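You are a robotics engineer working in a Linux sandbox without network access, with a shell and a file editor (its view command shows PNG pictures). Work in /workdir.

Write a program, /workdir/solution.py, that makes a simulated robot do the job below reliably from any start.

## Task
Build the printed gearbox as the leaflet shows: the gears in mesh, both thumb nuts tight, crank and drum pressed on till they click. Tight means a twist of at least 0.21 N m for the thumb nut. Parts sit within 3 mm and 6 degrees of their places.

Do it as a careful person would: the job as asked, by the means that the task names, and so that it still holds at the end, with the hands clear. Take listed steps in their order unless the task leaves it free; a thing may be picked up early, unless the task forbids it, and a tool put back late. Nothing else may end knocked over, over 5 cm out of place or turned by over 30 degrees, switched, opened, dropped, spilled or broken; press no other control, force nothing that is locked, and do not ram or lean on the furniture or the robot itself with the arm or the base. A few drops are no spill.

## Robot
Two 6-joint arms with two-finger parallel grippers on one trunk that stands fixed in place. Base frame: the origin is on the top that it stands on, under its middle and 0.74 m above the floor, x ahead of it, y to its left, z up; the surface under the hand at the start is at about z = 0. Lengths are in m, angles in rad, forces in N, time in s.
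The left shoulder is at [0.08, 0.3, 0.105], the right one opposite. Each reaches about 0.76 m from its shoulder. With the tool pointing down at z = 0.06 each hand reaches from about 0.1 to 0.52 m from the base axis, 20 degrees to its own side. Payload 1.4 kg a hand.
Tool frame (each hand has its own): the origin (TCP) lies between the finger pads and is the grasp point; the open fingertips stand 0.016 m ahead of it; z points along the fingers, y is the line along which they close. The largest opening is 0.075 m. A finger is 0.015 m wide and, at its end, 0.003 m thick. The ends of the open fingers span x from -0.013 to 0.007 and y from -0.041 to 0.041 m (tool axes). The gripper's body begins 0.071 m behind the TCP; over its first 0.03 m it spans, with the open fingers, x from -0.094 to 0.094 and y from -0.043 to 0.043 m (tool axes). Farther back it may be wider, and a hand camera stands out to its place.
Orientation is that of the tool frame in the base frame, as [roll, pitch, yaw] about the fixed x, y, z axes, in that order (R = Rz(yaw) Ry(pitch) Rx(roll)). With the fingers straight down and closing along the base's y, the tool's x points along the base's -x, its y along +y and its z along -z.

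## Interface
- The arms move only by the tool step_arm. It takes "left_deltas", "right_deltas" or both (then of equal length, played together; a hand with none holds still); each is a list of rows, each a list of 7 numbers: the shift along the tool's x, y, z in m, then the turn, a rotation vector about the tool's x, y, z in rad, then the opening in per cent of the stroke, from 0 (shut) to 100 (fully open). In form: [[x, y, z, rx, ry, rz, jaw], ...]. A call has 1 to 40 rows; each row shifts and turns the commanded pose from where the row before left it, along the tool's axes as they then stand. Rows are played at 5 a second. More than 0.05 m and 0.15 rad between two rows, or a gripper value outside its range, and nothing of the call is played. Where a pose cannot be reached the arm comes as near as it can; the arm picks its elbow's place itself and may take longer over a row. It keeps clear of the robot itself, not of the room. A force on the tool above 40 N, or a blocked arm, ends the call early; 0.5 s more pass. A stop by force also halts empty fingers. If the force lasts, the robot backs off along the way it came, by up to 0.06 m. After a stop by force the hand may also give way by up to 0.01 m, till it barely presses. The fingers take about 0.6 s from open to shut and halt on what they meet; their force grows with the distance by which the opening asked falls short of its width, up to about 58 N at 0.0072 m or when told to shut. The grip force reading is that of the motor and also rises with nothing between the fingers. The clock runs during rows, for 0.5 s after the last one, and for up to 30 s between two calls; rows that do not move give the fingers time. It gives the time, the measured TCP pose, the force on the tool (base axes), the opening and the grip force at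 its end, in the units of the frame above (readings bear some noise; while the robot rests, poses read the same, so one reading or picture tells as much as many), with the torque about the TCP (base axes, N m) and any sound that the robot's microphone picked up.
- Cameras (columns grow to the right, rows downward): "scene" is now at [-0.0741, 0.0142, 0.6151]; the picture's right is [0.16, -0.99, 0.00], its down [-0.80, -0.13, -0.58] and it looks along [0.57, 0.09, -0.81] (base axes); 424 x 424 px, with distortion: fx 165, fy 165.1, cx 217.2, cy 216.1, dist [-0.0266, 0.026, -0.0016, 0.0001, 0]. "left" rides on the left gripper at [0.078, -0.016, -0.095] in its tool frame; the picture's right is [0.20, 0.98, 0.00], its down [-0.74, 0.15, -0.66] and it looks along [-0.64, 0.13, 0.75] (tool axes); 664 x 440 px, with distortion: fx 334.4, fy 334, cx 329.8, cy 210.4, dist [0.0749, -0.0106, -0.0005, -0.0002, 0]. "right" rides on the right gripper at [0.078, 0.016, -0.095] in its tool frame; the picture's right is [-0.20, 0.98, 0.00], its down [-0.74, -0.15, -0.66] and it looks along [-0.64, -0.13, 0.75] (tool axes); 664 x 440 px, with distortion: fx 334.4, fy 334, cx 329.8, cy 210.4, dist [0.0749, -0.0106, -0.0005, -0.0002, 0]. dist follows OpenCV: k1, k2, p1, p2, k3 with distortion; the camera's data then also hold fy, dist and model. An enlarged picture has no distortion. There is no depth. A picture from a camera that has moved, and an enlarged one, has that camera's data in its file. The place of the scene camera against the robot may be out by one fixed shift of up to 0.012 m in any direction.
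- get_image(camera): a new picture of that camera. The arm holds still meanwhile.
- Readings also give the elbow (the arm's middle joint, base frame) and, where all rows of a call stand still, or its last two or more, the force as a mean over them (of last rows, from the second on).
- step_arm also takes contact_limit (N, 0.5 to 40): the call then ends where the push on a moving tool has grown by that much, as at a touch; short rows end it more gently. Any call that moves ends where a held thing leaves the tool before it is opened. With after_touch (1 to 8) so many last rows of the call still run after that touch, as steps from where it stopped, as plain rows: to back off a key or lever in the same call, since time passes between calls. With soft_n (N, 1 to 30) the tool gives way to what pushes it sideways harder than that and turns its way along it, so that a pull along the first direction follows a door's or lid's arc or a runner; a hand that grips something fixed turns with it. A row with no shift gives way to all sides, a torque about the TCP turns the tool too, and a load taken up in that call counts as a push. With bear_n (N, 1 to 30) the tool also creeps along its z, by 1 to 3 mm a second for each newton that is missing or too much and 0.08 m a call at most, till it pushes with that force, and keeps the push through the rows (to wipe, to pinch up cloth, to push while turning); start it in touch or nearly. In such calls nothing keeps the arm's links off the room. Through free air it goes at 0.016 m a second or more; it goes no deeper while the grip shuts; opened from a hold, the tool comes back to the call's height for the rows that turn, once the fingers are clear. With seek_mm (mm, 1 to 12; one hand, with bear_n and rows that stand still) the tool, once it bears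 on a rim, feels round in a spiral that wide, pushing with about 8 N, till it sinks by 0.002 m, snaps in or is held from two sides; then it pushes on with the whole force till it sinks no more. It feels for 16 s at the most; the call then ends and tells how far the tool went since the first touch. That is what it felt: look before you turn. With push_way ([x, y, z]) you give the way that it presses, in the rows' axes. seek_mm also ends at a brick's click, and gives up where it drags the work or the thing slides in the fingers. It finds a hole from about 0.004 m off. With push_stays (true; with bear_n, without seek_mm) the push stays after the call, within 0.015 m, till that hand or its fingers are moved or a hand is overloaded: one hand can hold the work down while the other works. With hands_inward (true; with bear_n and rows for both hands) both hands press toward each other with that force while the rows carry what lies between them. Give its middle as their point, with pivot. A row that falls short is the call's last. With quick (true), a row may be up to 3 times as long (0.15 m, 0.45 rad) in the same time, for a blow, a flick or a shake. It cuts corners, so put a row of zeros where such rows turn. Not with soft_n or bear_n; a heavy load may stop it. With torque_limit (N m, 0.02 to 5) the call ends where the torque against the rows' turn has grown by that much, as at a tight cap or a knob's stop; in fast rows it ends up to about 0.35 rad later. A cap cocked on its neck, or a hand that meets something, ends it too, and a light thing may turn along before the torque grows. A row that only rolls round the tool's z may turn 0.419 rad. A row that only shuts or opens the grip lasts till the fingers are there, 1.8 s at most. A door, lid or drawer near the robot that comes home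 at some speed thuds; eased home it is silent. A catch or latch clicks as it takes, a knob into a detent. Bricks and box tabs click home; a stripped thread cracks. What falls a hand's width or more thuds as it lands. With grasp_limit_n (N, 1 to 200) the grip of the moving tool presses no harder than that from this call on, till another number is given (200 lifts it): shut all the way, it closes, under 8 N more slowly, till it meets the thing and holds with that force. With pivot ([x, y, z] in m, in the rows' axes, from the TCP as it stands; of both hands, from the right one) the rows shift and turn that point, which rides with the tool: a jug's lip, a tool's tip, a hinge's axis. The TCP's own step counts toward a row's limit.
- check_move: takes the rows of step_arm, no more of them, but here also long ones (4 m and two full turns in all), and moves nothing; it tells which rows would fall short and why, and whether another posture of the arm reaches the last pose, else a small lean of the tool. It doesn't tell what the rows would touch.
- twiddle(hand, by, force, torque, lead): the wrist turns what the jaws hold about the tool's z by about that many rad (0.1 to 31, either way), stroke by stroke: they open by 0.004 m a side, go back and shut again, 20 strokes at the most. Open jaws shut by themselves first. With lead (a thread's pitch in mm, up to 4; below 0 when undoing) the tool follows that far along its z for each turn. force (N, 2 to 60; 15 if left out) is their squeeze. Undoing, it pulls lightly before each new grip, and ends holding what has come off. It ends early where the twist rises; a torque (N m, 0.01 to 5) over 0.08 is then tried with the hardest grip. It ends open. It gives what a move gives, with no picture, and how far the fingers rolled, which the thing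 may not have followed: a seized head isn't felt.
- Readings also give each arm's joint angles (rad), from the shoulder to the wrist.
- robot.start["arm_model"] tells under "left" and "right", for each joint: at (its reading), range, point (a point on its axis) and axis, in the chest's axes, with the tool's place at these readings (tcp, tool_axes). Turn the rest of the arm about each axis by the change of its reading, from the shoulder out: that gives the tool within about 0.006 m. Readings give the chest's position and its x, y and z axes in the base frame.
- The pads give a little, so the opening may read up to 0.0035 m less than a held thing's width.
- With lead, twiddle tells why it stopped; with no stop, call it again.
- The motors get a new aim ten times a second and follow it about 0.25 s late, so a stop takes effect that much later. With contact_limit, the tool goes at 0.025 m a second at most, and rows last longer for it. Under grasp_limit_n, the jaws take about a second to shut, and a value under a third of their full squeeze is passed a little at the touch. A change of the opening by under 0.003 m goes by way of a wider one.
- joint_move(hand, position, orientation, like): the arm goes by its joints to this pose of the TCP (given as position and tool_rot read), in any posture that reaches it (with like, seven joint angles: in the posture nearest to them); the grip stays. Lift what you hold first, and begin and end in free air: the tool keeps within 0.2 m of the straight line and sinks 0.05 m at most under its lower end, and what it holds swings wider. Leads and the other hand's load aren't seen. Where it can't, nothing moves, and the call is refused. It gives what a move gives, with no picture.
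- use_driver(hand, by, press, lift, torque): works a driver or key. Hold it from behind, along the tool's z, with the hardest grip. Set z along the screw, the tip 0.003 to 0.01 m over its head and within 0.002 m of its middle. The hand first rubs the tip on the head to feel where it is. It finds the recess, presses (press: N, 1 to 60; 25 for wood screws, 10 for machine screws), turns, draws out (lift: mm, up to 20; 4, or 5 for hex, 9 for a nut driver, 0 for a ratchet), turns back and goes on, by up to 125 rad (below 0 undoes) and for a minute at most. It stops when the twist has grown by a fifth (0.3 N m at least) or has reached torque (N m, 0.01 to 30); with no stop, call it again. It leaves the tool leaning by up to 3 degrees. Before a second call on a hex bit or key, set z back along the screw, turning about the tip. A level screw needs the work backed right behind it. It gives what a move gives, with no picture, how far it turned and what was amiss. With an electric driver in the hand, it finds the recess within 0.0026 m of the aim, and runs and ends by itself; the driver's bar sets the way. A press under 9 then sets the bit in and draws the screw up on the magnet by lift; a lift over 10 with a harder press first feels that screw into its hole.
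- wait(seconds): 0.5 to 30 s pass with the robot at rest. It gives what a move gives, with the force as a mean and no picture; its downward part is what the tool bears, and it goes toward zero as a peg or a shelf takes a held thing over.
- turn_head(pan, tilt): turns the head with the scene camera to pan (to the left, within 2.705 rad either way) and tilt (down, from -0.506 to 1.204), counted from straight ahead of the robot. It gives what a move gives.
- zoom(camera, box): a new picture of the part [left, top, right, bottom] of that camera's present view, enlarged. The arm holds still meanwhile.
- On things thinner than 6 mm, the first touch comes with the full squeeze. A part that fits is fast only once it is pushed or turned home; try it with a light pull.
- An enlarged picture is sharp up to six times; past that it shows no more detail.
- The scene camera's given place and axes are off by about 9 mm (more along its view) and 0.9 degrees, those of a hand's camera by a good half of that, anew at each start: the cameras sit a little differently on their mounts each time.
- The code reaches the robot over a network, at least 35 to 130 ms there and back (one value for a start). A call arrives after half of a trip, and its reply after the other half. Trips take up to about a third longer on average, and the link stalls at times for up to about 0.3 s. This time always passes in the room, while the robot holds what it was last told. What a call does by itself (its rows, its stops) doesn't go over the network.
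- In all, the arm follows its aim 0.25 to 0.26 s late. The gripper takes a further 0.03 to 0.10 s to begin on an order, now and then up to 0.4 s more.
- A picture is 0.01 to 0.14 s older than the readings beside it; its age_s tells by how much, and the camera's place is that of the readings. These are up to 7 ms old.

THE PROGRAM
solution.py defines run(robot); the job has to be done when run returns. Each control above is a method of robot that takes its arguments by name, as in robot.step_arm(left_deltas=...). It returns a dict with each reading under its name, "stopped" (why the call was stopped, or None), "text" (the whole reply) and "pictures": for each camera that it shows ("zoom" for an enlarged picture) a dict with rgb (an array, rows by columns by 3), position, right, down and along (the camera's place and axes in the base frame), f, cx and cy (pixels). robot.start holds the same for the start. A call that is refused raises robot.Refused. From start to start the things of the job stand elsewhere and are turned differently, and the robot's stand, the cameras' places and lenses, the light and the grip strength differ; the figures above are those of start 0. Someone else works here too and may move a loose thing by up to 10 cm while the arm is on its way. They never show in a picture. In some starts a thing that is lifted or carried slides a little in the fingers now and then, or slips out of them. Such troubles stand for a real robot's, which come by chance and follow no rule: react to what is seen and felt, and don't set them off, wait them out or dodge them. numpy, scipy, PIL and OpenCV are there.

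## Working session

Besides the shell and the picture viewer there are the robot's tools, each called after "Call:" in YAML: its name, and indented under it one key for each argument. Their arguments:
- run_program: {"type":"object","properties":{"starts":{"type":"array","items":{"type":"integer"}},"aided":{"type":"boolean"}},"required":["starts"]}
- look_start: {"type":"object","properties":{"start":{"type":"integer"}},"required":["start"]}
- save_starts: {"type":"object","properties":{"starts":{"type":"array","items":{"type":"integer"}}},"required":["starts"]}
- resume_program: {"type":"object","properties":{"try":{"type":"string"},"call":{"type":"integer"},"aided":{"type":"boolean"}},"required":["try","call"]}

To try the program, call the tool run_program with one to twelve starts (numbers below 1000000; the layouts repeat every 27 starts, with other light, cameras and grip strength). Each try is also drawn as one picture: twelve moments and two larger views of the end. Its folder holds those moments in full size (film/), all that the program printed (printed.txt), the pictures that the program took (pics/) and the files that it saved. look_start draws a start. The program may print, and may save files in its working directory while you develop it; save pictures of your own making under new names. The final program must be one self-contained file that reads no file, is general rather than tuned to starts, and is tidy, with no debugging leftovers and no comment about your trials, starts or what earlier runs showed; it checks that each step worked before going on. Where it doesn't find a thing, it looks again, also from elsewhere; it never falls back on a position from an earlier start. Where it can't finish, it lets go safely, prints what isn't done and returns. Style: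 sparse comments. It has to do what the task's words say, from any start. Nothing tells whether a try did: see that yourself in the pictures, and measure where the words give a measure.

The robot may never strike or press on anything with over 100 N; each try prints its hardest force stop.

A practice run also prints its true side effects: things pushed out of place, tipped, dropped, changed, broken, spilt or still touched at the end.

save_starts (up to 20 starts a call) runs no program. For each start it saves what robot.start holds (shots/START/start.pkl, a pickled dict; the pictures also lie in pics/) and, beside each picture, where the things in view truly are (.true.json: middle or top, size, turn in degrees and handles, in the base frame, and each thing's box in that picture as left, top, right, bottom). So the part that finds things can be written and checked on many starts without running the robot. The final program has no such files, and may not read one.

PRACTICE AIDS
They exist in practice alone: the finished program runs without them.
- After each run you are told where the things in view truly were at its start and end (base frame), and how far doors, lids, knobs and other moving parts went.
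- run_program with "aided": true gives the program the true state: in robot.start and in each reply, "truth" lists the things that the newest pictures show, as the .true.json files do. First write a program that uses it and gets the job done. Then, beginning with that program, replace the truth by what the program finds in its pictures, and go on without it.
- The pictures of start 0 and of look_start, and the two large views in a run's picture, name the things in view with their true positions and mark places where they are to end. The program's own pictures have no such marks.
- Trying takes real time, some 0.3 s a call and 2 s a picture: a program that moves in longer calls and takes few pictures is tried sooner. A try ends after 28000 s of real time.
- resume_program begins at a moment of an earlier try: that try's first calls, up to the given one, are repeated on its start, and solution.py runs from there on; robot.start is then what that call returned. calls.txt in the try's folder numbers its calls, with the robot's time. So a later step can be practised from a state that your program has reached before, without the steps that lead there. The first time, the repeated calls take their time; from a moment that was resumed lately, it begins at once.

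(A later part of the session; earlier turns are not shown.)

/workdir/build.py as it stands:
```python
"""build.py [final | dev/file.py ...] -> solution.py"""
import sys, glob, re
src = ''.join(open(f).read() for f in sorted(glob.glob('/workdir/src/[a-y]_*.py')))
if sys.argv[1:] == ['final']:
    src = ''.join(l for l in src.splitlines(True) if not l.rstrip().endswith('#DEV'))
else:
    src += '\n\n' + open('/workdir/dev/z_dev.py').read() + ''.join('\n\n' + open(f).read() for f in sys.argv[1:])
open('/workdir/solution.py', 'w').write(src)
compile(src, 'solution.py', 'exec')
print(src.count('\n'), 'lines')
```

```bash
cd /workdir && cat src/h_stock.py src/i_job.py
```

```text
# The leaflet's order: the part, its pin or post, and the height of its seat (for a nut, where its thread takes).
Step = namedtuple('Step', 'kind spot height')
STEPS = [Step(*step) for step in (
    ('long spacer', 'D', 12), ('short spacer', 'C', 12), ('input pinion', 'A', 12), ('double gear', 'B', 12),
    ('double gear', 'C', 23), ('short spacer', 'B', 34), ('output gear', 'D', 34), *[('pillar', post, 12) for post in POSTS],
    ('cover', 'posts', 46), ('thumb nut', 'threaded 1', 61), ('thumb nut', 'threaded 2', 61), ('crank', 'A', 58), ('winding drum', 'D', 58))]
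TILES = [(300, 130), (60, 130), (540, 130), (300, -190), (300, 450), (60, -190), (60, 450), (540, -190), (540, 450)]


def shade(kind):
    """A rough solid of a part that only hides what lies behind it."""
    if kind == 'cover':
        return SHAPES[kind].solids
    return [(rod(r + .7, 0, top + .5, x=x, n=14), COLOUR[kind], None) for x, r, top in COLUMNS[kind]]


class Surveyor(Mover):
    """Finds the base and the loose parts."""

    def __init__(self, robot):
        super().__init__(robot)
        self.stale, self.fallen = False, set()

    def scan(self):
        views = [self.head.look()] + [self.head.look((*tile, 0), 215) for tile in TILES]
        for arm in self.arms:
            centres, radii = arm.balls(arm.q, 75)
            for view in views:
                view.hide_balls(centres, radii * .9 + 3)
        return views

    def spot_base(self, views):
        for view in views[1:]:
            fit = find_base(view, self.room.allowed)
            if fit:
                self.calibration.set_base(fit.T)
                self.head.learn(view, fit, True)
                log('base from afar', pz(self.base), truth('base'))  #DEV
                return
        raise Trouble('the base is not to be seen')

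    def begin(self):
        for arm in self.arms:
            if self.room:
                self.travel(arm, SALUTE)
            else:
                arm.follow([TUCK, SALUTE])
        views = self.scan()
        self.room = Room(views)
        self.spot_base(views)
        for arm in self.arms[::-1]:
            for height, along, roll in ((175, 0, 0), (125, -50, .9), (115, 50, -.9)):
                self.persist(self.overlook, arm, height, along, roll)
        for view in views:
            view.camera = self.head.camera
        self.room = Room(views)
        self.take_stock(views[1:])
        self.stale = False
        self.search()

    def survey(self):
        """Looks the whole table over afresh."""
        for arm in self.arms:
            self.travel(arm, SALUTE)
        views = self.scan()
        if self.calibration.cover[-1, -1] > 25:
            self.spot_base(views)
        self.loose = [part for part in self.loose if not any(view.usable(view.pixel(middle_of(part.kind, part.T))) for view in views)]
        self.take_stock(views[1:])
        self.stale = False
        self.search()

    def missing(self):
        kinds = [step.kind for step in STEPS]
        for part in self.built + self.loose + [arm.held for arm in self.arms if arm.held]:
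            kinds.remove(part.kind)
        return kinds

    def beside_base(self, points):
        return self.room.allowed(points) & (np.abs(apply(inv(self.base), points)[:, :2]) > (125, 45)).any(1)

    def take_stock(self, views):
        known = [(2, part.kind, part.T) for part in self.loose]
        for quality, kind, T in distinct(known + [s for view in views for s in find_parts(view, sorted(set(self.missing())), self.beside_base, self.fallen)])[len(known):]:
            if kind in self.missing():
                self.loose.append(Part(kind, T))
                log('  stock', kind, quality, pz(T), truth(kind, middle_of(kind, T)))  #DEV

    def search(self):
        """Looks with the hands' cameras for what is missing, first where the scene camera does not see."""
        cells, seen = self.room.cells()
        need = np.where(seen, 1., 8.)
        for _ in range(10):
            if not self.missing():
                return
            log('search for', self.missing())  #DEV
            choices = []
            for arm in self.arms:
                poses = np.array([pose((*arm.chain.foot, 115) + rot(UP * bearing) @ (radius, 0, 0), tool_down(bearing + yaw, tilt))
                                  for bearing in np.arange(-135, 181, 22.5) * DEG for radius in (130, 200, 280, 350) for yaw in (-1.5, 0, 1.5) for tilt in (0, .3)])
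                poses = poses[self.costs(arm, poses[:, None], self.obstacles(arm), None) < 1.5]
                choices += [(covered @ need, arm, T, covered) for T, covered in zip(poses, self.in_view(arm, poses, cells))]
            _, arm, T, covered = max(choices, key=lambda choice: choice[0])
            need[covered] *= .1
            with suppress(Trouble):
                self.travel(arm, T)
                view = arm.look()
                view.hide_balls(*[a[-19:-6] for a in arm.balls(arm.q)])
                snap('search', view)  #DEV
                self.take_stock([view])

    def overlook(self, arm, height, along, roll):
        """Takes the hand to where its camera has the base before it; gives the base's pose as seen from there."""
        poses = np.array([pose(apply(self.base, (along + u, v, height)), tool_down(yaw, tilt))
                          for u in (-40, 0, 40) for v in (-110, -55, 0, 55, 110) for yaw in YAWS for tilt in (0, .25, .5)])
        q = arm.chain.solve(poses)
        poses, q = poses[arm.margin(q) > .12], q[arm.margin(q) > .12]
        if not len(q):
            raise NoWay('the base is out of reach')
        cost = np.exp((min(height - 100, 50) - self.leeway(arm, q, self.obstacles(arm))) / 10) * .3 - 2 * self.view_of_base(arm, poses)
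        cost += (q[:, 5] - roll) ** 2 + 1.5 * (1 + poses[:, 2, 2]) + np.linalg.norm(poses[:, :3, 3] - apply(self.base, (along, 0, height)), axis=1) / 150
        cost += 4. * ~self.in_view(arm, poses, apply(self.base, [(along, 0, 40)]))[:, 0]
        T = poses[(cost + self.aversion(arm, poses)).argmin()]
        with self.trying(arm, T):
            self.travel(arm, T)
            view = arm.look()
            if height > 150:
                arm.find_fingers(view)
            return self.sight_base(arm, view)

    def sight_base(self, arm, view):
        """The base's pose as this view shows it."""
        shape = Shape(SHAPES['base'].solids + [(apply(part.T, v), *rest) for part in self.built for v, *rest in shade(part.kind)], BASE_LINES)
        for part in self.loose:
            view.hide([v for v, *_ in shade(part.kind)], part.T, 4)
        if arm.held:
            view.hide(SHAPES[arm.held.kind].hulls, arm.T @ arm.held.T, 4)
        self.calibration.loosen_base(.05, .15)
        for attempt in range(2):
            sigma = 1.5 * arm.doubt(self.base, True) + (.3, .3, .3, 1, 1, 1)
            fit = fit_plate(view, shape, self.base, sigma)
            log('  base', arm.name, 'sigma', sigma, 'share', fit.share, 'support', fit.support, 'n', int(fit.count), 'miss', twist(inv(self.base) @ fit.T) / np.repeat([DEG, 1], 3))  #DEV
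            snap('base', view, fit)  #DEV
            if fit.share > .45 and fit.support > .25 and fit.count > 50:
                return arm.learn(view, fit, True)
            self.calibration.loosen_base(3, 10)
        self.stale = True
        raise Trouble('the base is not where it was')

    def sight_part(self, arm, part):
        """Finds a loose part from close by; tells how far from its known place it was."""
        kind, before = part.kind, part.T
        for guess in [before] * (kind not in self.fallen) + [None]:
            if guess is None:
                others = [(2, other.kind, other.T) for other in self.loose if other is not part]
                sights = distinct(others + find_parts(arm.look(), [kind], self.beside_base, self.fallen))[len(others):]
                if not sights:
                    break
                guess = sights[0][2]
            view = arm.look(middle_of(kind, guess), SHAPES[kind].radius + 28)
            if kind == 'cover':
                fit = fit_plate(view, SHAPES[kind], guess, (1.2, 1.2, 5, 15, 15, 3))
                score = fit.support * 1.4
            else:
                score, T = glimpse(view, kind, spun(guess, middle_of(kind, guess), np.array([-12, 0, 12] if kind in TURNS else [0]) * DEG), 22)
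                fit = locate(view, kind, T, (5, 2, 10, 3, 5, 5) if is_toppled(T) else (1.2, 1.2, 10, 5, 5, 2.5), 4, [0])
            snap(kind, view, fit)  #DEV
            log('  sight', kind, 'score', float(score), 'share', fit.share, 'moved', fit.T[:3, 3] - part.T[:3, 3], pz(fit.T), truth(kind, middle_of(kind, fit.T)))  #DEV
            if score > .35 and fit.share > (.4 if score > .7 else .55):
                part.T = fit.T if is_toppled(fit.T) else upright(arm.learn(view, fit))
                return np.linalg.norm(middle_of(kind, part.T) - middle_of(kind, before)) + 30 * (is_toppled(part.T) != is_toppled(before))
        self.loose.remove(part)
        self.stale = True
        raise Trouble(f'the {kind} is not where it was')


WHEELS, PINION_PHASE = ('double gear', 'output gear'), {'input pinion': 0., 'double gear': 9 * DEG}
SNAPPING = ('crank', 'winding drum')
RELAY = 5.


def lift_of(step):
    """How far above its seat a part first meets what it goes on."""
    return (68 if step.kind in ('cover', *SNAPPING) else TOPS[step.spot]) - step.height


class Picker(Surveyor):
    """Takes parts from the table."""

    def driver(self):
        return [part for part in self.built if part.kind in PINION_PHASE][-1]

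    def seat_poses(self, step):
        spins = {'cover': np.array([0, np.pi]), 'crank': np.zeros(1)}.get(step.kind, YAWS)
        if step.kind in WHEELS:
            # A gap of the wheel has to face a tooth of the pinion that drives it.
            spins = (9 + 18 * np.arange(20)) * DEG - (yaw_of(self.driver().T) + PINION_PHASE[self.driver().kind]) / 2
        return self.base @ flat(*SPOTS.get(step.spot, (0, 0)), step.height, spins)

    def pick_costs(self, arm, part, tilt):
        """Ways down to a part, each as the grasp and two poses above it, and their costs."""
        toppled = is_toppled(part.T)
        G = side_grasps(part, tilt) if toppled else part.T @ grasps(part.kind, tilt)
        top = apply(part.T, SHAPES[part.kind].vertices)[:, 2].max() - (1.5 if toppled else GRASPS[part.kind][1])
        ways = np.stack([G @ flat(0, 0, -back) for back in (0, top / 2 + 4, top + 22)], 1)
        return ways, self.costs(arm, ways, self.obstacles(arm, part), part.width + 18) + toppled * 20 * (1 - min(abs(tilt), .7))

    def place_costs(self, arm, grasp, step):
        seats, lift = self.seat_poses(step), lift_of(step) + 11
        ways = np.stack([shifted(seats @ grasp, UP * up) for up in (3.5, lift / 2, lift)], 1)
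        cost = self.costs(arm, ways, self.obstacles(arm), GRASPS[step.kind][0] + 8) + 2 * (1 - self.view_of_base(arm, ways[:, 2])) ** 2
        return seats, ways, cost + np.exp((lean_of(-grasp) / DEG - 26) / 4)

    def onward(self, arm, step, tilt):
        """What it costs to bring a part to its seat in each grasp, at worst by way of the table."""
        tried = grasps(step.kind, tilt)[:None if step.kind == 'crank' else 1]
        return np.minimum([self.place_costs(arm, grasp, step)[2].min() for grasp in tried], RELAY) + 5 * tilt ** 2

    def plan(self, parts, step, onward):
        """The cost, arm, part, tilt and way of the easiest pick; onward keeps what has been worked out."""
        best = np.inf,
        for tilt in TILTS:
            for arm in self.arms * int(5 * tilt ** 2 < best[0]):
                if (arm, tilt) not in onward:
                    onward[arm, tilt] = self.onward(arm, step, tilt)
                for part in parts * int(onward[arm, tilt].min() < best[0]):
                    ways, costs = self.pick_costs(arm, part, tilt)
                    costs += onward[arm, tilt]
                    best = min(best, (costs.min(), arm, part, tilt, ways[costs.argmin()]), key=lambda plan: plan[0])
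        return best

    def fetch(self, step):
        """Picks up the part that is easiest to bring to its seat; gives the arm that holds it."""
        onward = {}
        best = self.plan([part for part in self.loose if part.kind == step.kind], step, onward)
        if best[0] == np.inf:
            self.stale = True
            raise Trouble(f'no {step.kind} is in reach')
        _, arm, part, tilt, way = best
        log('STEP', *step[:2], arm.name, 'cost', float(best[0]), 'tilt', tilt / DEG, pz(part.T))  #DEV
        with self.trying(arm, way[0]):
            self.pick(arm, part, tilt, way, onward[arm, tilt])
        return arm

    def pick(self, arm, part, tilt, way, onward):
        kind, width = part.kind, part.width
        arm.opening = width + 18
        self.travel(arm, way[-1], way[:1])
        for look in range(5):
            moved = self.sight_part(arm, part)
            if moved > 25:
                raise NoWay(f'the {kind} has been moved')
            ways, costs = self.pick_costs(arm, part, tilt)
            costs += onward - onward.min() + 4 * np.linalg.norm(ways[:, 0, :3, :3] - arm.T[:3, :3], axis=(1, 2)) ** 2
            grasp, near, hover = ways[costs.argmin()]
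            if costs.min() == np.inf or np.trace(grasp[:3, :3].T @ arm.T[:3, :3]) < 2:
                raise NoWay(f'the {kind} cannot be taken this way')
            if look and moved < 2.5:
                break
            arm.line(hover @ flat(0, 0, 10), speed=15)
        arm.line(near, grasp, speed=10)
        arm.settle(grasp, PAD)
        log('  grasp miss', apply(inv(grasp), apply(arm.T, PAD)) - PAD)  #DEV
        arm.grip(0)
        log('  gap', float(arm.gap), 'of', width)  #DEV
        if not width - 5 < arm.gap < width + 3:
            arm.grip(width + 18)
            arm.line(hover, speed=15)
            raise Trouble(f'the fingers missed the {kind}')
        self.loose.remove(part)
        H = inv(arm.T) @ part.T
        if kind in TUBES and H[2, 2] > 0:
            H = H @ pose(2 * SHAPES[kind].middle, rot((0, np.pi, 0)))
        arm.held = Part(kind, shifted(H, (0, -apply(H, UP * GRASPS[kind][1])[1], 0)))
        arm.line(shifted(arm.T, UP * 4), shifted(arm.T, UP * 30) if is_toppled(part.T) else hover, speed=15)

    def sight_held(self, arm):
        """Finds how the part lies in the fingers; tells whether it was seen."""
        part = arm.held
        view = arm.look(middle_of(part.kind, arm.T @ part.T), SHAPES[part.kind].radius + 12)
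        T = arm.T @ part.T
        if part.kind == 'cover':
            fit = fit_plate(view, SHAPES['cover'], T, (2, 3, 1, 3, 1.5, 2))
        else:
            slides = np.array([(0, 0, 0), (0, 0, 4), (0, 0, -4), (0, 0, 8), (0, 0, -8), (4, 0, 0), (-4, 0, 0)]) @ arm.T[:3, :3].T
            fit = locate(view, part.kind, T, (2, 2, 8, 2, 2, 2), 3, slides)
        snap('held', view, fit)  #DEV
        log('  held', part.kind, 'share', fit.share, 'n', int(fit.count), 'support', fit.support, 'moved', twist(inv(T) @ fit.T) / np.repeat([DEG, 1], 3), 'lean', lean_of(fit.T) / DEG, truth(part.kind, middle_of(part.kind, fit.T)))  #DEV
        if fit.share > .4:
            part.T = inv(arm.T) @ fit.T
        return fit.share > .4

    def set_down(self, arm, step):
        """Puts the held part, as nearly upright as may be, on a free patch of the table from where it can be brought to its seat."""
        kind, grasp, blocks = arm.held.kind, inv(arm.held.T), self.obstacles(arm)
        cells = self.room.cells(SHAPES[kind].radius + 12)[0]
        room = clearance(blocks, cells[:, None] + 4 * UP, SHAPES[kind].radius)
        ease = np.min([((np.linalg.norm(cells[:, :2] - other.chain.foot, axis=1) - 290) / 90) ** 2 + self.onward(other, step, 0).min() for other in self.arms], 0)
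        ease += np.where(room > 12, 4 * np.exp(-room / 20), np.inf)
        best, options = np.argsort(ease)[:24], []
        for lean in [0] + [6, 12, *LEANS.get(kind, [])] * int(grasp[2, 2] > -.8):
            rest = resting(kind, rot(unit(np.cross(UP, grasp[:3, 2])) * lean * DEG))
            rests = np.concatenate([flat(*cell[:2], 0, YAWS[::2]) for cell in cells[best]]) @ rest
            ways = np.stack([shifted(rests @ grasp, UP * lift) for lift in (0, 35)], 1)
            costs = self.costs(arm, ways, blocks, arm.gap + 10) + np.repeat(ease[best], len(YAWS[::2])) + lean / 5
            options += [(cost, Part(kind, T if lean > 20 else upright(T)), T, way) for cost, T, way in zip(costs, rests, ways) if cost < np.inf]
        if not options:
            raise Trouble(f'there is no room for the {kind}')
        onward = {}
        cost, part, T, way = min(sorted(options, key=lambda o: o[0])[:30], key=lambda o: o[0] + min(self.plan([o[1]], step, onward)[0], 30))
        log('SET DOWN', kind, pz(T), 'cost', float(cost), 'tool tilt', lean_of(-way[0]) / DEG)  #DEV
        with self.trying(arm, way[0]):
            self.travel(arm, way[1], way[:1])
        self.sight_held(arm)
        goal = T @ inv(arm.held.T)
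        arm.line(shifted(goal, UP * 8), speed=10)
        arm.line(shifted(goal, UP * -3), speed=6, free=False)
        self.loose.append(part)
        arm.grip(arm.gap + 20)
        arm.line(shifted(arm.T, UP * 3) @ flat(0, 0, -35), speed=15, free=False)

    def holder(self):
        """The arm that has a part in its fingers, if any."""
        for arm in self.arms:
            if arm.held and arm.gap < GRASPS[arm.held.kind][0] * .4:
                self.fallen.add(arm.held.kind)
                arm.held, self.stale = None, True
        return next((arm for arm in self.arms if arm.held), None)
```

```bash
cd /workdir && cat src/j_build.py dev/z_dev.py dev/ov.sh
```

```text
# Where a hole may lie from where it was seen.
MISSES = box(np.arange(-4, 4.1, .5), np.arange(-4, 4.1, .5), [0])


def within_play(offsets):
    return np.exp(-(np.linalg.norm(offsets[..., :2], axis=-1) / 1.25) ** 4)


class Job(Picker):
    """Puts the parts on the base."""

    def place(self, arm, step):
        kind, lift = step.kind, lift_of(step)
        seats, ways, costs = self.place_costs(arm, inv(arm.held.T), step)
        if costs.min() > RELAY + 1:
            return self.set_down(arm, step)
        seat, way = inv(self.base) @ seats[costs.argmin()], ways[costs.argmin()]
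        lookout, planned = way[2], arm.held.T
        if kind == 'cover':
            sides = np.array([[shifted(way[2], self.base[:3, 1] * side)] for side in (-60, 60)])
            lookout = sides[self.costs(arm, sides, self.obstacles(arm), None).argmin(), 0]
        with self.trying(arm, way[0]):
            self.travel(arm, lookout, way[:1])
            if not self.sight_held(arm):
                self.set_down(arm, step)
                raise Trouble(f'the {kind} was not well held')
            if np.abs(twist(inv(planned) @ arm.held.T) / (.1, .1, 1, 4, 4, 4)).max() > 1:
                return
            base = self.sight_base(arm, arm.look())
            if kind in WHEELS:
                self.sight_seated(arm, self.driver(), base, [0])
                seat = inv(self.base) @ min(self.seat_poses(step), key=lambda T: abs(yaw_of(inv(self.base @ seat) @ T)))
            DEV['seat'] = seat  #DEV
            goal = self.insert(arm, base @ seat @ inv(arm.held.T), lift)
            held, part = arm.held, Part(kind, seat, step.spot)
            arm.grip(GRASPS[kind][0] + 8)
            self.built.append(part)
            arm.line(shifted(goal, UP * (lift + 10)), speed=15, free=False)
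            arm.regain()
            height = self.check(arm, part, [0, 7, lift])
            if height > 3.8:
                self.built.pop()
                arm.line(shifted(goal, UP * height), speed=10)
                arm.grip(0)
                arm.held = held
                arm.line(shifted(goal, UP * (lift + 10)), speed=10, free=False)
                raise Trouble(f'the {kind} does not sit right')

    def insert(self, arm, goal, lift):
        """Brings the held part down on its pin. Where it catches, it is lifted and tried a little aside. Gives the tool's pose."""
        kind, tip = arm.held.kind, arm.held.T[:3, 3]
        if kind == 'thumb nut':
            # It sinks too little to go by sight, so the top of the post is felt first.
            aside = shifted(goal, 4.5 * unit(goal[:3, 1] * (1, 1, 0)))
            arm.line(shifted(aside, UP * (lift + 4)), speed=10)
            goal = shifted(goal, UP * np.clip(self.press(arm, aside, -2) - lift, -3, 3))
            arm.line(shifted(aside, UP * (lift + 6)), speed=10, free=False)
        odds = (1 + (MISSES ** 2).sum(1) / 3) ** -2.5
        turns = {'cover': .5, **dict.fromkeys(WHEELS, 4.5)}.get(kind, 0) * DEG * np.array([0, 0, 0, 1, -1, 2, 0, -2, 0])
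        for turn in turns:
            aim = shifted(spun(goal, apply(goal, tip), turn), MISSES[(within_play(MISSES[:, None] - MISSES) @ odds).argmax()])
            arm.line(shifted(aim, UP * (lift + 6)), speed=10)
            arm.line(shifted(aim, UP * (lift + 2.5)), speed=10)
            arm.settle(shifted(aim, UP * (lift + 2.5)), tip, .7, 3)
            tried = apply(arm.T, tip) - apply(goal, tip)
            log('  over', tried, 'aim', apply(aim, tip) - apply(goal, tip), float(turn / DEG))  #DEV
            if DEV.get('aided') and odds.max() == 1: arm.look(); log('  true', truth(kind, middle_of(kind, arm.T @ arm.held.T)), truth('base', middle_of('base', goal @ arm.held.T @ inv(DEV['seat']))))  #DEV
            height = self.lower(arm, aim, lift)
            if height is None:
                return aim
            odds *= 1 - .9 * within_play(MISSES - tried) * (height > lift - 5)
            arm.line(shifted(aim, UP * (lift + 8)), speed=10, free=False)
        raise Trouble(f'the {kind} does not go on')

    @staticmethod
    def press(arm, goal, level, by=()):
        """Sends the tool down to a level above goal; tells at which height it stands, allowing for the arm's flex."""
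        arm.line(*by, shifted(goal, UP * level), speed=6, free=False)
        lag = (apply(arm.T, PAD) - apply(goal, PAD))[2] - level
        log('  lower' if not len(by) else '  twisted', float(level), 'height', float(level + lag + .35 * max(lag, 0)), apply(arm.T, PAD) - apply(goal, PAD), 'F', arm.force)  #DEV
        return level + lag + .35 * max(lag, 0)

    def lower(self, arm, goal, lift):
        """Lets the held part down from just over its pin; gives the height at which it stuck, if it did."""
        kind, seat = arm.held.kind, apply(goal, arm.held.T[:3, 3])
        arm.heard = ''
        for k, level in enumerate([*np.arange(lift - 6.5, 3, -12), -2.5]):
            limit = max(level + 3.2, 2.5 if kind == 'thumb nut' else 3.3)
            height = self.press(arm, goal, level)
            if height > limit and k and kind not in ('cover', *SNAPPING):
                swings = spun(shifted(goal, UP * level), seat, np.array([-8, 8] if kind in WHEELS else [-15, 15]) * DEG)
                height = self.press(arm, goal, level, swings[arm.margin(arm.chain.solve(swings)) > .02])
            if height > limit and not (k and kind in SNAPPING):
                return height
        for depth in (5, 8) * (kind in SNAPPING):
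            if re.search('snap|click', arm.heard):
                return None
            height = self.press(arm, goal, -depth)
        return height if height > limit else None

    def sight_seated(self, arm, part, base, heights):
        """How far above its seat a part on the base is seen, if at all. Its turn is noted."""
        T = base @ part.T
        view = arm.look(middle_of(part.kind, T), SHAPES[part.kind].radius + 22)
        if arm.held:
            view.hide(SHAPES[arm.held.kind].hulls, arm.T @ arm.held.T, 6)
        for other in self.built[self.built.index(part) + 1:]:
            view.hide([v for v, *_ in shade(other.kind)], base @ other.T, 3)
        fit = locate(view, part.kind, T, (.6, .6, 10, 1, 1, 3), 3, np.outer(heights, UP))
        snap('seated', view, fit)  #DEV
        log('  seated', part.kind, 'share', fit.share, 'n', int(fit.count), 'off', twist(inv(T) @ fit.T) / np.repeat([DEG, 1], 3), 'yawsd', float(fit.cover[2, 2] ** .5 / DEG), truth(part.kind, middle_of(part.kind, T)))  #DEV
        if fit.share > .5 and fit.cover[2, 2] < DEG ** 2:
            part.T = part.T @ flat(0, 0, 0, yaw_of(inv(T) @ fit.T))
        if fit.share > .35:
            return (inv(T) @ fit.T)[2, 3]

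    def check(self, arm, part, heights):
        """How far above its seat the newest part is. If it is not to be seen, also from elsewhere, it counts as fallen."""
        for roll in (None, .9, -.9):
            with suppress(Trouble):
                base = self.sight_base(arm, arm.look()) if roll is None else self.overlook(arm, 115, part.T[0, 3], roll)
                height = self.sight_seated(arm, part, base, heights)
                if height is not None and (roll is None or height < 3.8):
                    return height
        self.built.remove(part)
        self.fallen.add(part.kind)
        self.stale = True
        raise Trouble(f'the {part.kind} is not on its seat')

    def strokes(self, arm, nut, tilt):
        """The longest run of grasps, clockwise round a nut, that this arm can pass through, and its cost."""
        seat = self.base @ flat(*SPOTS[nut.spot], 55)
        G = spun(seat @ grasps(nut.kind, tilt)[0], seat[:3, 3], np.arange(120) * 6 * DEG)
        costs = np.tile(self.costs(arm, np.stack([G[:60], shifted(G[:60], UP * 28)], 1), self.obstacles(arm, nut), 38), 2)
        run = max(np.split(np.arange(120), np.nonzero(costs > costs.min() + 2)[0]), key=len)[1:41]
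        return (costs[run].mean() + 5 * tilt ** 2 + (12 / len(run)) ** 2 if len(run) > 8 else np.inf), arm, G[run]

    def tighten(self, nut):
        """Screws a nut down stroke by stroke till it is tight."""
        cost, arm, arc = min((self.strokes(arm, nut, tilt) for tilt in TILTS[:8] for arm in self.arms), key=lambda plan: plan[0])
        if cost == np.inf:
            raise Trouble('the thumb nut is out of reach')
        log('TIGHTEN', nut.spot, arm.name, 'cost', float(cost), 'arc', 6 * len(arc), 'tilt', lean_of(-arc[0]) / DEG)  #DEV
        middle = len(arc) // 2
        with self.trying(arm, arc[middle]):
            arm.opening = 40
            self.travel(arm, shifted(arc[middle], UP * 28), arc[middle:middle + 1])
            arc = self.sight_base(arm, arm.look()) @ inv(self.base) @ arc
            arm.line(shifted(arc[middle], UP * 2.5), speed=10)
            first, last = (self.barred(arm, arm.chain.solve(half)) for half in (arc[middle::-1], arc[middle:]))
            if len(arc) - first - last < 9:
                raise NoWay('the thumb nut cannot be turned from here')
            try:
                tight = self.screw(arm, arc[first:len(arc) - last], middle - first)
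            finally:
                arm.grip(38)
                arm.line(shifted(arm.T, UP * 28), speed=15, free=False)
                arm.regain()
            nut.T = flat(*SPOTS[nut.spot], 54)
            if self.check(arm, nut, [0, 3.5, 7]) > 3.3 or not tight:
                raise Trouble('the thumb nut does not screw down')

    def screw(self, arm, arc, at):
        """Makes strokes along the arc; tells whether the nut got tight."""
        idle, turned, limit = [], 0, .24
        while turned < 9 * 360:
            arm.grip(38)
            arm.line(*shifted(arc[at::-1], UP * 2.5), spin=.145)
            arm.grip(0)
            if not 23 < arm.gap < 31:
                break
            try:
                arm.line(*shifted(arc[1:-3], UP * np.linspace(2, 0, len(arc) - 4)[:, None]), spin=.13, free=False, torque_limit=limit)
                idle.append(arm.torque[2])
                at = len(arc) - 4
            except Stopped:
                at = np.linalg.norm((arc - arm.T)[:, :3, :3], axis=(1, 2)).argmin()
                at, tight = self.snug(arm, arc, at, max(.45, np.median(idle or 0) + .35))
                log('  snug', int(turned + 6 * at), DEV.pop('snug', ''))  #DEV
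                if tight:
                    return True
                limit = min(limit + .05, .4)
            turned += 6 * at
            log('  stroke', int(turned), 'Tz %.2f' % arm.torque[2], 'F', arm.force, 'miss', apply(arm.T, PAD) - apply(arc[at], PAD), 'gap', float(arm.gap))  #DEV
        return False

    @staticmethod
    def snug(arm, arc, at, torque):
        """Turns on by small steps till the twist is there; tells where it ended and whether it is."""
        for at in range(at + 1, min(at + 5, len(arc))):
            for T in between(arc[at - 1], arc[at], 3)[1:]:
                arm.line(T, speed=6, free=False)
                DEV.setdefault('snug', []).append(float(arm.torque[2]))  #DEV
                if arm.torque[2] > torque:
                    return at, True
        return at, False

    def mount(self, step):
        """Brings a step as far as it goes in one try; tells whether it is done."""
        arm, index = self.holder(), STEPS.index(step)
        if self.stale:
            self.survey()
        if len(self.built) == index:
            self.place(arm or self.fetch(step), step)
        if len(self.built) > index and step.kind == 'thumb nut':
            self.tighten(self.built[-1])
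        return len(self.built) > index

    def retire(self, step):
        """Puts down what is still held and takes the hands clear."""
        arm = self.holder()
        if arm:
            self.set_down(arm, step)
        for arm in self.arms * bool(self.room):
            self.travel(arm, SALUTE)


def run(robot):
    robot = Spy(robot)  #DEV
    job, to_do = Job(robot), list(STEPS)
    DEV['job'], DEV['aided'] = job, bool(DEV['truth'])  #DEV
    try:
        job.persist(job.begin)
        while to_do:
            keep_job(job)  #DEV
            job.persist(job.mount, to_do[0])
            del to_do[0]
        print('The gearbox is built.')
    except Trouble as trouble:
        print(f'Given up: {trouble}. Not done:', ', '.join(f'{step.kind} on {step.spot}' for step in to_do))
    try:
        job.persist(job.retire, (to_do or STEPS)[0])
    except Trouble as trouble:
        print(f'The hands are not clear: {trouble}.')
    log('DONE' if not to_do else 'FAILED', 'real', time.time() - DEV['start'])  #DEV
    DEV['truth'] = []; job.head.look(apply(job.base, (0, 0, 40)), 170); log('truth', DEV['truth'])  #DEV
import time, pickle, os, sys, traceback
np.set_printoptions(precision=1, suppress=True, linewidth=220)
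LOG = open('log.txt', 'w')
DEV = dict(t=0., calls=0, pics=0, truth=[], start=time.time())
def log(*a):
    print('[%d %.0fs]' % (DEV['calls'], DEV['t']), *['%.2f' % x if isinstance(x, (float, np.floating)) else x for x in a], file=LOG, flush=True)
def keep(name, obj):
    os.makedirs('keep', exist_ok=True)
    pickle.dump(obj, open('keep/%03d_%s.pkl' % (DEV['calls'], name), 'wb'))
def pz(T):
    return '(%.1f %.1f %.1f yaw %.1f lean %.1f)' % (*T[:3, 3], yaw_of(T) / DEG, lean_of(T) / DEG)
def show(view, fits, scale=1, crop=None, gamma=.7):
    im = cv2.resize((255*(view.rgb/255.)**gamma).astype(np.uint8), None, fx=scale, fy=scale, interpolation=cv2.INTER_CUBIC)
    b = cv2.resize(view.blind, im.shape[1::-1]) > 0; im[b] = im[b] * .7 + np.array([50, 0, 0])
    for f in fits:
        if not hasattr(f, 'X'): continue
        P = view.project(apply(f.M, f.X)) if hasattr(f, 'M') else view.pixel(apply(f.T, f.X))
        for p, m, w, c in zip(P, f.miss, f.weight, f.colour):
            col = (255, 0, 0) if abs(m) > 1.2 or w < .2 else (0, 255, 255) if c >= 0 else (255, 255, 0)
            x, y = np.round((p + .5) * scale - .5).astype(int); im[max(y,0):max(y + 2, 0), max(x,0):max(x + 2, 0)] = col
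    return im
def snap(name, view, *fits):
    os.makedirs('snap', exist_ok=True)
    cv2.imwrite('snap/%03d_%s.jpg' % (DEV['calls'], name.replace(' ', '_')), show(view, [f for f in fits if f is not None])[..., ::-1], [1, 90])
class Spy:
    def __init__(s, robot):
        s.robot, s.start, s.Refused = robot, robot.start, robot.Refused
        DEV['truth'] = robot.start.get('truth', [])
    def __getattr__(s, name):
        def call(**kw):
            r = getattr(s.robot, name)(**kw)
            DEV['calls'] += 1; DEV['t'] = r.get('t', DEV['t']); DEV['reply'] = r
            if r.get('truth'): DEV['truth'] = r['truth']
            if r.get('pictures'):
                os.makedirs('raw', exist_ok=True)
                p = dict(list(r['pictures'].values())[0]); p['rgb'] = cv2.imencode('.png', p['rgb'])[1]
                pickle.dump({**r, 'pictures': p}, open('raw/%03d.pkl' % DEV['calls'], 'wb'))
            extra = [l for l in r['text'].split('\n') if l and not l.startswith(('stopped in', 't:', 'left_', 'right_', 'chest', 'head', 'left joints allow', 'right joints allow', 'stops so far'))]
            if name not in ('zoom', 'check_move') and (extra or r.get('stopped')):
                log('   <', name, {k: v for k, v in kw.items() if 'deltas' not in k}, r.get('stopped'), ' / '.join(extra)[:600])
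            return r
        return call
def truth(kind, near=None):
    name = {'base': 'gearbox base', 'cover': 'gearbox cover'}.get(kind, kind)
    c = [t for t in DEV['truth'] if t['name'] == name]
    if not c: return 'no truth'
    t = min(c, key=lambda t: 0 if near is None else np.linalg.norm(np.array(t['centre']) * 1e3 - near))
    d = np.array(t['centre']) * 1e3
    return 'truth %s%s yaw %s tilt %s' % (d, '' if near is None else ' err %s' % (near - d), t.get('yaw'), t.get('tilt'))

class JobPickler(pickle.Pickler):
    def persistent_id(s, o):
        if isinstance(o, Spy): return 'spy'
        if isinstance(o, type) and globals().get(o.__name__) is o and o.__module__ == __name__: return o.__name__
def keep_job(job, name='job'):
    os.makedirs('keep', exist_ok=True)
    for c in [job.head, *job.arms]:
        c.lens = {k: (np.broadcast_to(np.uint8(0), v.shape) if k == 'rgb' else v) for k, v in c.lens.items()}
    JobPickler(open('keep/%03d_%s.pkl' % (DEV['calls'], name), 'wb')).dump(job)
def load_job(spy, run, call, name='job'):
    import glob
    class U(pickle.Unpickler):
        def persistent_load(s, k): return spy if k == 'spy' else globals()[k]
    DEV['calls'] = call
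    return U(open(glob.glob('/workdir/runs/%s/keep/%03d_%s.pkl' % (run, call, name))[0], 'rb')).load()
#!/bin/bash
# ov.sh run [starts...] : troubles of each try
r=$1; shift
for s in ${@:-$(ls -d /workdir/runs/${r}_start* | sed 's/.*start//' | sort -n)}; do f=/workdir/runs/${r}_start$s/log.txt; echo "== $s: $(grep -c STEP $f) picks, $(grep -c twisted $f) twists, $(grep -c '  seek' $f) seeks, $(tail -1 $f)"; grep -e TROUBLE -e Error -e 'SET DOWN' -e 'search for' -e 'heard: [^s]' -e 'stopped in' $f | grep -v 'torque grew' | sed "s/TROUBLE //; s/< step_arm//; s/; the commanded pose is now the measured one//" | cut -c1-${W:-130} | awk '{k=$0; sub(/^\[[^]]*\]/,"",k); if (k!=p) print; else n++; p=k}' | head -${N:-14}; done
```

```bash
cd /workdir && python3 build.py && python3 -m pyflakes solution.py 2>&1 | head; nproc
```

```text
1879 lines
python3.13: No module named pyflakes
2
```

Call:
run_program:
  starts: [1,5,8,13]
  aided: true

```text
start 1: the program ran to its end; ended at 1127 s after 659 calls; force stops 0; side effects: none; picture: runs/032_start1/film.png
truly, at the start (base frame, m): gearbox base middle [0.332, 0.017, 0.033], turned -90.0 degrees; pillar middle [0.616, -0.148, 0.017], turned -19.0 degrees; pillar middle [0.242, -0.146, 0.017], turned -123.0 degrees; pillar middle [0.218, 0.081, 0.017], turned -164.0 degrees; pillar middle [0.415, -0.246, 0.017], turned -179.0 degrees; short spacer middle [0.197, 0.02, 0.006], turned -163.0 degrees; short spacer middle [0.199, -0.052, 0.006], turned -26.0 degrees; long spacer middle [0.257, -0.203, 0.011], turned 49.0 degrees; double gear middle [0.32, 0.286, 0.011], turned 116.0 degrees; double gear middle [0.444, 0.29, 0.011], turned -171.0 degrees; input pinion middle [0.338, 0.36, 0.028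], turned 152.0 degrees; output gear middle [0.183, 0.315, 0.017], turned 73.0 degrees; gearbox cover middle [0.422, 0.062, 0.004], turned -90.0 degrees; thumb nut middle [0.535, -0.141, 0.007], turned -10.0 degrees; thumb nut middle [0.089, -0.14, 0.007], turned 108.0 degrees; crank middle [0.288, 0.205, 0.015], turned 140.0 degrees
truly, at the end (base frame, m): gearbox base middle [0.333, 0.017, 0.033], turned -90.0 degrees; pillar middle [0.316, 0.122, 0.029], turned -167.0 degrees; pillar middle [0.315, -0.088, 0.029], turned -90.0 degrees; double gear middle [0.333, 0.036, 0.023], turned 11.0 degrees; double gear middle [0.333, -0.002, 0.034], turned 111.0 degrees; input pinion middle [0.333, 0.074, 0.04], turned 138.0 degrees; output gear middle [0.333, -0.04, 0.051], turned 27.0 degrees; gearbox cover middle [0.333, 0.016, 0.05], turned -90.0 degrees; thumb nut middle [0.317, 0.122, 0.061], turned 32.0 degrees; thumb nut middle [0.349, -0.088, 0.061], turned 165.0 degrees; crank middle [0.333, 0.061, 0.073], turned -90.0 degrees; winding drum middle [0.333, -0.04, 0.067], turned -58.0 degrees; new hot end middle [0.305, -0.33, 0.007], turned -90.0 degrees; print head stand middle [0.315, -0.475, 0.026], turned -90.0 degrees; burnt hot end middle [0.435, -0.365, 0.007], turned -90.0 degrees
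The gearbox is built.

start 5: the program ran to its end; ended at 691 s after 396 calls; force stops 0; side effects: none; picture: runs/032_start5/film.png
truly, at the start (base frame, m): gearbox base middle [0.286, 0.081, 0.033], turned -88.0 degrees; pillar middle [0.479, -0.109, 0.017], turned -140.0 degrees; pillar middle [0.251, -0.148, 0.017], turned 178.0 degrees; pillar middle [0.434, -0.12, 0.017], turned 170.0 degrees; pillar middle [0.12, -0.046, 0.017], turned 57.0 degrees; short spacer middle [0.399, -0.204, 0.006], turned -74.0 degrees; double gear middle [0.382, 0.448, 0.011], turned -175.0 degrees; double gear middle [0.122, 0.081, 0.011], turned 145.0 degrees; output gear middle [0.366, 0.346, 0.017], turned 25.0 degrees; gearbox cover middle [0.409, 0.12, 0.004], turned -77.0 degrees; thumb nut middle [0.502, -0.067, 0.007], turned 86.0 degrees; thumb nut middle [0.082, -0.113, 0.007], turned 166.0 degrees; winding drum middle [0.445, 0.327, 0.009], turned 35.0 degrees; burnt hot end middle [0.385, -0.315, 0.007], turned -90.0 degrees; cooling fan middle [0.395, -0.4, 0.005], turned -90.0 degrees; new hot end middle [0.255, -0.28, 0.007], turned -90.0 degrees
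truly, at the end (base frame, m): gearbox base middle [0.286, 0.081, 0.033], turned -88.0 degrees; pillar middle [0.479, -0.109, 0.017], turned -140.0 degrees; pillar middle [0.251, -0.148, 0.017], turned 178.0 degrees; pillar middle [0.434, -0.12, 0.017], turned 170.0 degrees; pillar middle [0.12, -0.046, 0.017], turned 57.0 degrees; short spacer middle [0.291, -0.098, 0.006], turned 24.0 degrees; short spacer middle [0.287, 0.062, 0.018], turned -51.0 degrees; long spacer middle [0.288, 0.024, 0.023], turned 17.0 degrees; double gear middle [0.382, 0.448, 0.011], turned -175.0 degrees; double gear middle [0.286, 0.1, 0.023], turned 130.0 degrees; input pinion middle [0.284, 0.138, 0.04], turned 49.0 degrees; output gear middle [0.366, 0.346, 0.017], turned 25.0 degrees; gearbox cover middle [0.409, 0.12, 0.004], turned -77.0 degrees; thumb nut middle [0.502, -0.067, 0.007], turned 86.0 degrees; thumb nut middle [0.082, -0.113, 0.007], turned 166.0 degrees; crank middle [0.226, 0.418, 0.015], turned -132.0 degrees
Given up: no double gear is in reach. Not done: double gear on C, short spacer on B, output gear on D, pillar on threaded 1, pillar on plain 1, pillar on plain 2, pillar on threaded 2, cover on posts, thumb nut on threaded 1, thumb nut on threaded 2, crank on A, winding drum on D

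start 8: the program ran to its end; ended at 1214 s after 684 calls; force stops 0; side effects: none; picture: runs/032_start8/film.png
truly, at the start (base frame, m): gearbox base middle [0.321, 0.183, 0.033], turned -87.0 degrees; pillar middle [0.344, 0.015, 0.017], turned -152.0 degrees; pillar middle [0.415, -0.073, 0.017], turned -178.0 degrees; pillar middle [0.173, -0.024, 0.017], turned -162.0 degrees; pillar middle [0.426, -0.193, 0.017], turned -158.0 degrees; short spacer middle [0.32, -0.117, 0.006], turned 117.0 degrees; long spacer middle [0.188, -0.106, 0.011], turned 152.0 degrees; double gear middle [0.183, 0.301, 0.011], turned -61.0 degrees; input pinion middle [0.429, 0.489, 0.028], turned -95.0 degrees; output gear middle [0.203, 0.118, 0.017], turned -55.0 degrees; gearbox cover middle [0.453, 0.162, 0.004], turned -81.0 degrees; thumb nut middle [0.383, -0.119, 0.007], turned 54.0 degrees; thumb nut middle [0.356, -0.042, 0.007], turned 1.0 degrees; crank middle [0.384, 0.408, 0.015], turned 28.0 degrees; burnt hot end middle [0.435, -0.265, 0.007], turned -90.0 degrees; cooling fan middle [0.445, -0.35, 0.005], turned -90.0 degrees
truly, at the end (base frame, m): gearbox base middle [0.321, 0.183, 0.033], turned -87.0 degrees; pillar middle [0.298, 0.286, 0.029], turned -108.0 degrees; pillar middle [0.309, 0.077, 0.029], turned -86.0 degrees; double gear middle [0.321, 0.164, 0.034], turned -179.0 degrees; double gear middle [0.32, 0.202, 0.023], turned 57.0 degrees; input pinion middle [0.318, 0.24, 0.04], turned -161.0 degrees; output gear middle [0.323, 0.126, 0.051], turned 30.0 degrees; gearbox cover middle [0.32, 0.182, 0.05], turned -87.0 degrees; thumb nut middle [0.343, 0.079, 0.061], turned 39.0 degrees; thumb nut middle [0.298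, 0.287, 0.061], turned 10.0 degrees; crank middle [0.318, 0.227, 0.073], turned -87.0 degrees; winding drum middle [0.323, 0.126, 0.067], turned -171.0 degrees; print head stand middle [0.315, -0.375, 0.026], turned -90.0 degrees; new hot end middle [0.305, -0.23, 0.007], turned -90.0 degrees; burnt hot end middle [0.435, -0.265, 0.007], turned -90.0 degrees; cooling fan middle [0.445, -0.35, 0.005], turned -90.0 degrees
The gearbox is built.

start 13: the program ran to its end; ended at 1154 s after 643 calls; force stops 0; side effects: none; picture: runs/032_start13/film.png
truly, at the start (base frame, m): gearbox base middle [0.201, 0.166, 0.033], turned -90.0 degrees; pillar middle [0.343, 0.033, 0.017], turned -118.0 degrees; pillar middle [0.281, -0.039, 0.017], turned -115.0 degrees; pillar middle [0.108, 0.111, 0.017], turned 6.0 degrees; pillar middle [0.37, 0.125, 0.017], turned -7.0 degrees; short spacer middle [0.092, -0.024, 0.006], turned -173.0 degrees; short spacer middle [0.185, -0.071, 0.006], turned 167.0 degrees; long spacer middle [0.397, 0.088, 0.011], turned -67.0 degrees; input pinion middle [-0.021, 0.303, 0.028], turned 4.0 degrees; output gear middle [0.001, 0.16, 0.017], turned -135.0 degrees; gearbox cover middle [0.309, 0.187, 0.004], turned -94.0 degrees; thumb nut middle [0.315, -0.092, 0.007], turned 57.0 degrees; thumb nut middle [0.455, 0.008, 0.007], turned -10.0 degrees; crank middle [0.385, 0.434, 0.015], turned 82.0 degrees; winding drum middle [0.343, 0.366, 0.009], turned 24.0 degrees; gearbox leaflet middle [0.529, 0.288, 0.133], turned -91.0 degrees
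truly, at the end (base frame, m): gearbox base middle [0.201, 0.166, 0.033], turned -90.0 degrees; pillar middle [0.185, 0.06, 0.029], turned -107.0 degrees; pillar middle [0.184, 0.271, 0.029], turned 15.0 degrees; double gear middle [0.201, 0.185, 0.023], turned -168.0 degrees; double gear middle [0.201, 0.147, 0.034], turned 3.0 degrees; input pinion middle [0.201, 0.223, 0.04], turned 175.0 degrees; output gear middle [0.201, 0.109, 0.051], turned 26.0 degrees; gearbox cover middle [0.201, 0.166, 0.05], turned -90.0 degrees; thumb nut middle [0.184, 0.271, 0.061], turned 31.0 degrees; thumb nut middle [0.219, 0.061, 0.061], turned -172.0 degrees; crank middle [0.201, 0.211, 0.073], turned -90.0 degrees; winding drum middle [0.201, 0.109, 0.067], turned -27.0 degrees; burnt hot end middle [0.335, -0.265, 0.007], turned -90.0 degrees; gearbox leaflet middle [0.529, 0.288, 0.133], turned -91.0 degrees; cooling fan middle [0.345, -0.35, 0.005], turned -90.0 degrees; print head stand middle [0.215, -0.375, 0.026], turned -90.0 degrees
The gearbox is built.
```

```bash
cd /workdir; N=14 W=150 dev/ov.sh 032 2>&1 | cut -c1-200
```

```text
== 1: 28 picks, 0 twists, 0 seeks, [659 1127s] truth [{'name': 'gearbox base', 'centre': [0.333, 0.017, 0.033], 'size': [0.25, 0.09, 0.066], 'yaw': -90.0, 'tilt': 0, 'foot_top_z': [0.0, 0.066]}, {'nam
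[319 451s] SET DOWN pillar (340.0 -240.0 0.0 yaw 0.0 lean 0.0) cost 2.00 tool tilt 32.39
[378 534s] NoWay('there is no free way') 
[386 548s] Stopped('out of reach') 
[388 549s] NoWay('there is no free way') 
[519 831s] NoWay('the thumb nut has been moved') 
[630 1090s] NoWay('the winding drum cannot be taken this way') 
== 5: 13 picks, 0 twists, 0 seeks, [396 691s] truth [{'name': 'gearbox base', 'centre': [0.286, 0.081, 0.033], 'size': [0.25, 0.09, 0.066], 'yaw': -88.0, 'tilt': 0, 'foot_top_z': [0.0, 0.066]}, {'name
[38 93s] Trouble('the long spacer is not where it was') 
[187 310s] Trouble('the input pinion does not go on') 
[272 424s] NoWay('the double gear cannot be taken this way') 
[272 424s] Trouble('no double gear is in reach') 
[289 464s] NoWay('the double gear cannot be taken this way') 
[289 464s] Trouble('no double gear is in reach') 
[306 503s] NoWay('the double gear cannot be taken this way') 
[306 503s] Trouble('no double gear is in reach') 
[323 541s] NoWay('the double gear cannot be taken this way') 
[323 541s] Trouble('no double gear is in reach') 
[340 579s] NoWay('the double gear cannot be taken this way') 
[340 579s] Trouble('no double gear is in reach') 
[357 617s] NoWay('the double gear cannot be taken this way') 
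[357 617s] Trouble('no double gear is in reach') 
== 8: 16 picks, 0 twists, 0 seeks, [684 1213s] truth [{'name': 'gearbox base', 'centre': [0.321, 0.183, 0.033], 'size': [0.25, 0.09, 0.066], 'yaw': -87.0, 'tilt': 0, 'foot_top_z': [0.0, 0.066]}, {'nam
== 13: 16 picks, 0 twists, 0 seeks, [643 1154s] truth [{'name': 'gearbox base', 'centre': [0.201, 0.166, 0.033], 'size': [0.25, 0.09, 0.066], 'yaw': -90.0, 'tilt': 0, 'foot_top_z': [0.0, 0.066]}, {'na
[360 541s] NoWay('there is no free way') 
```

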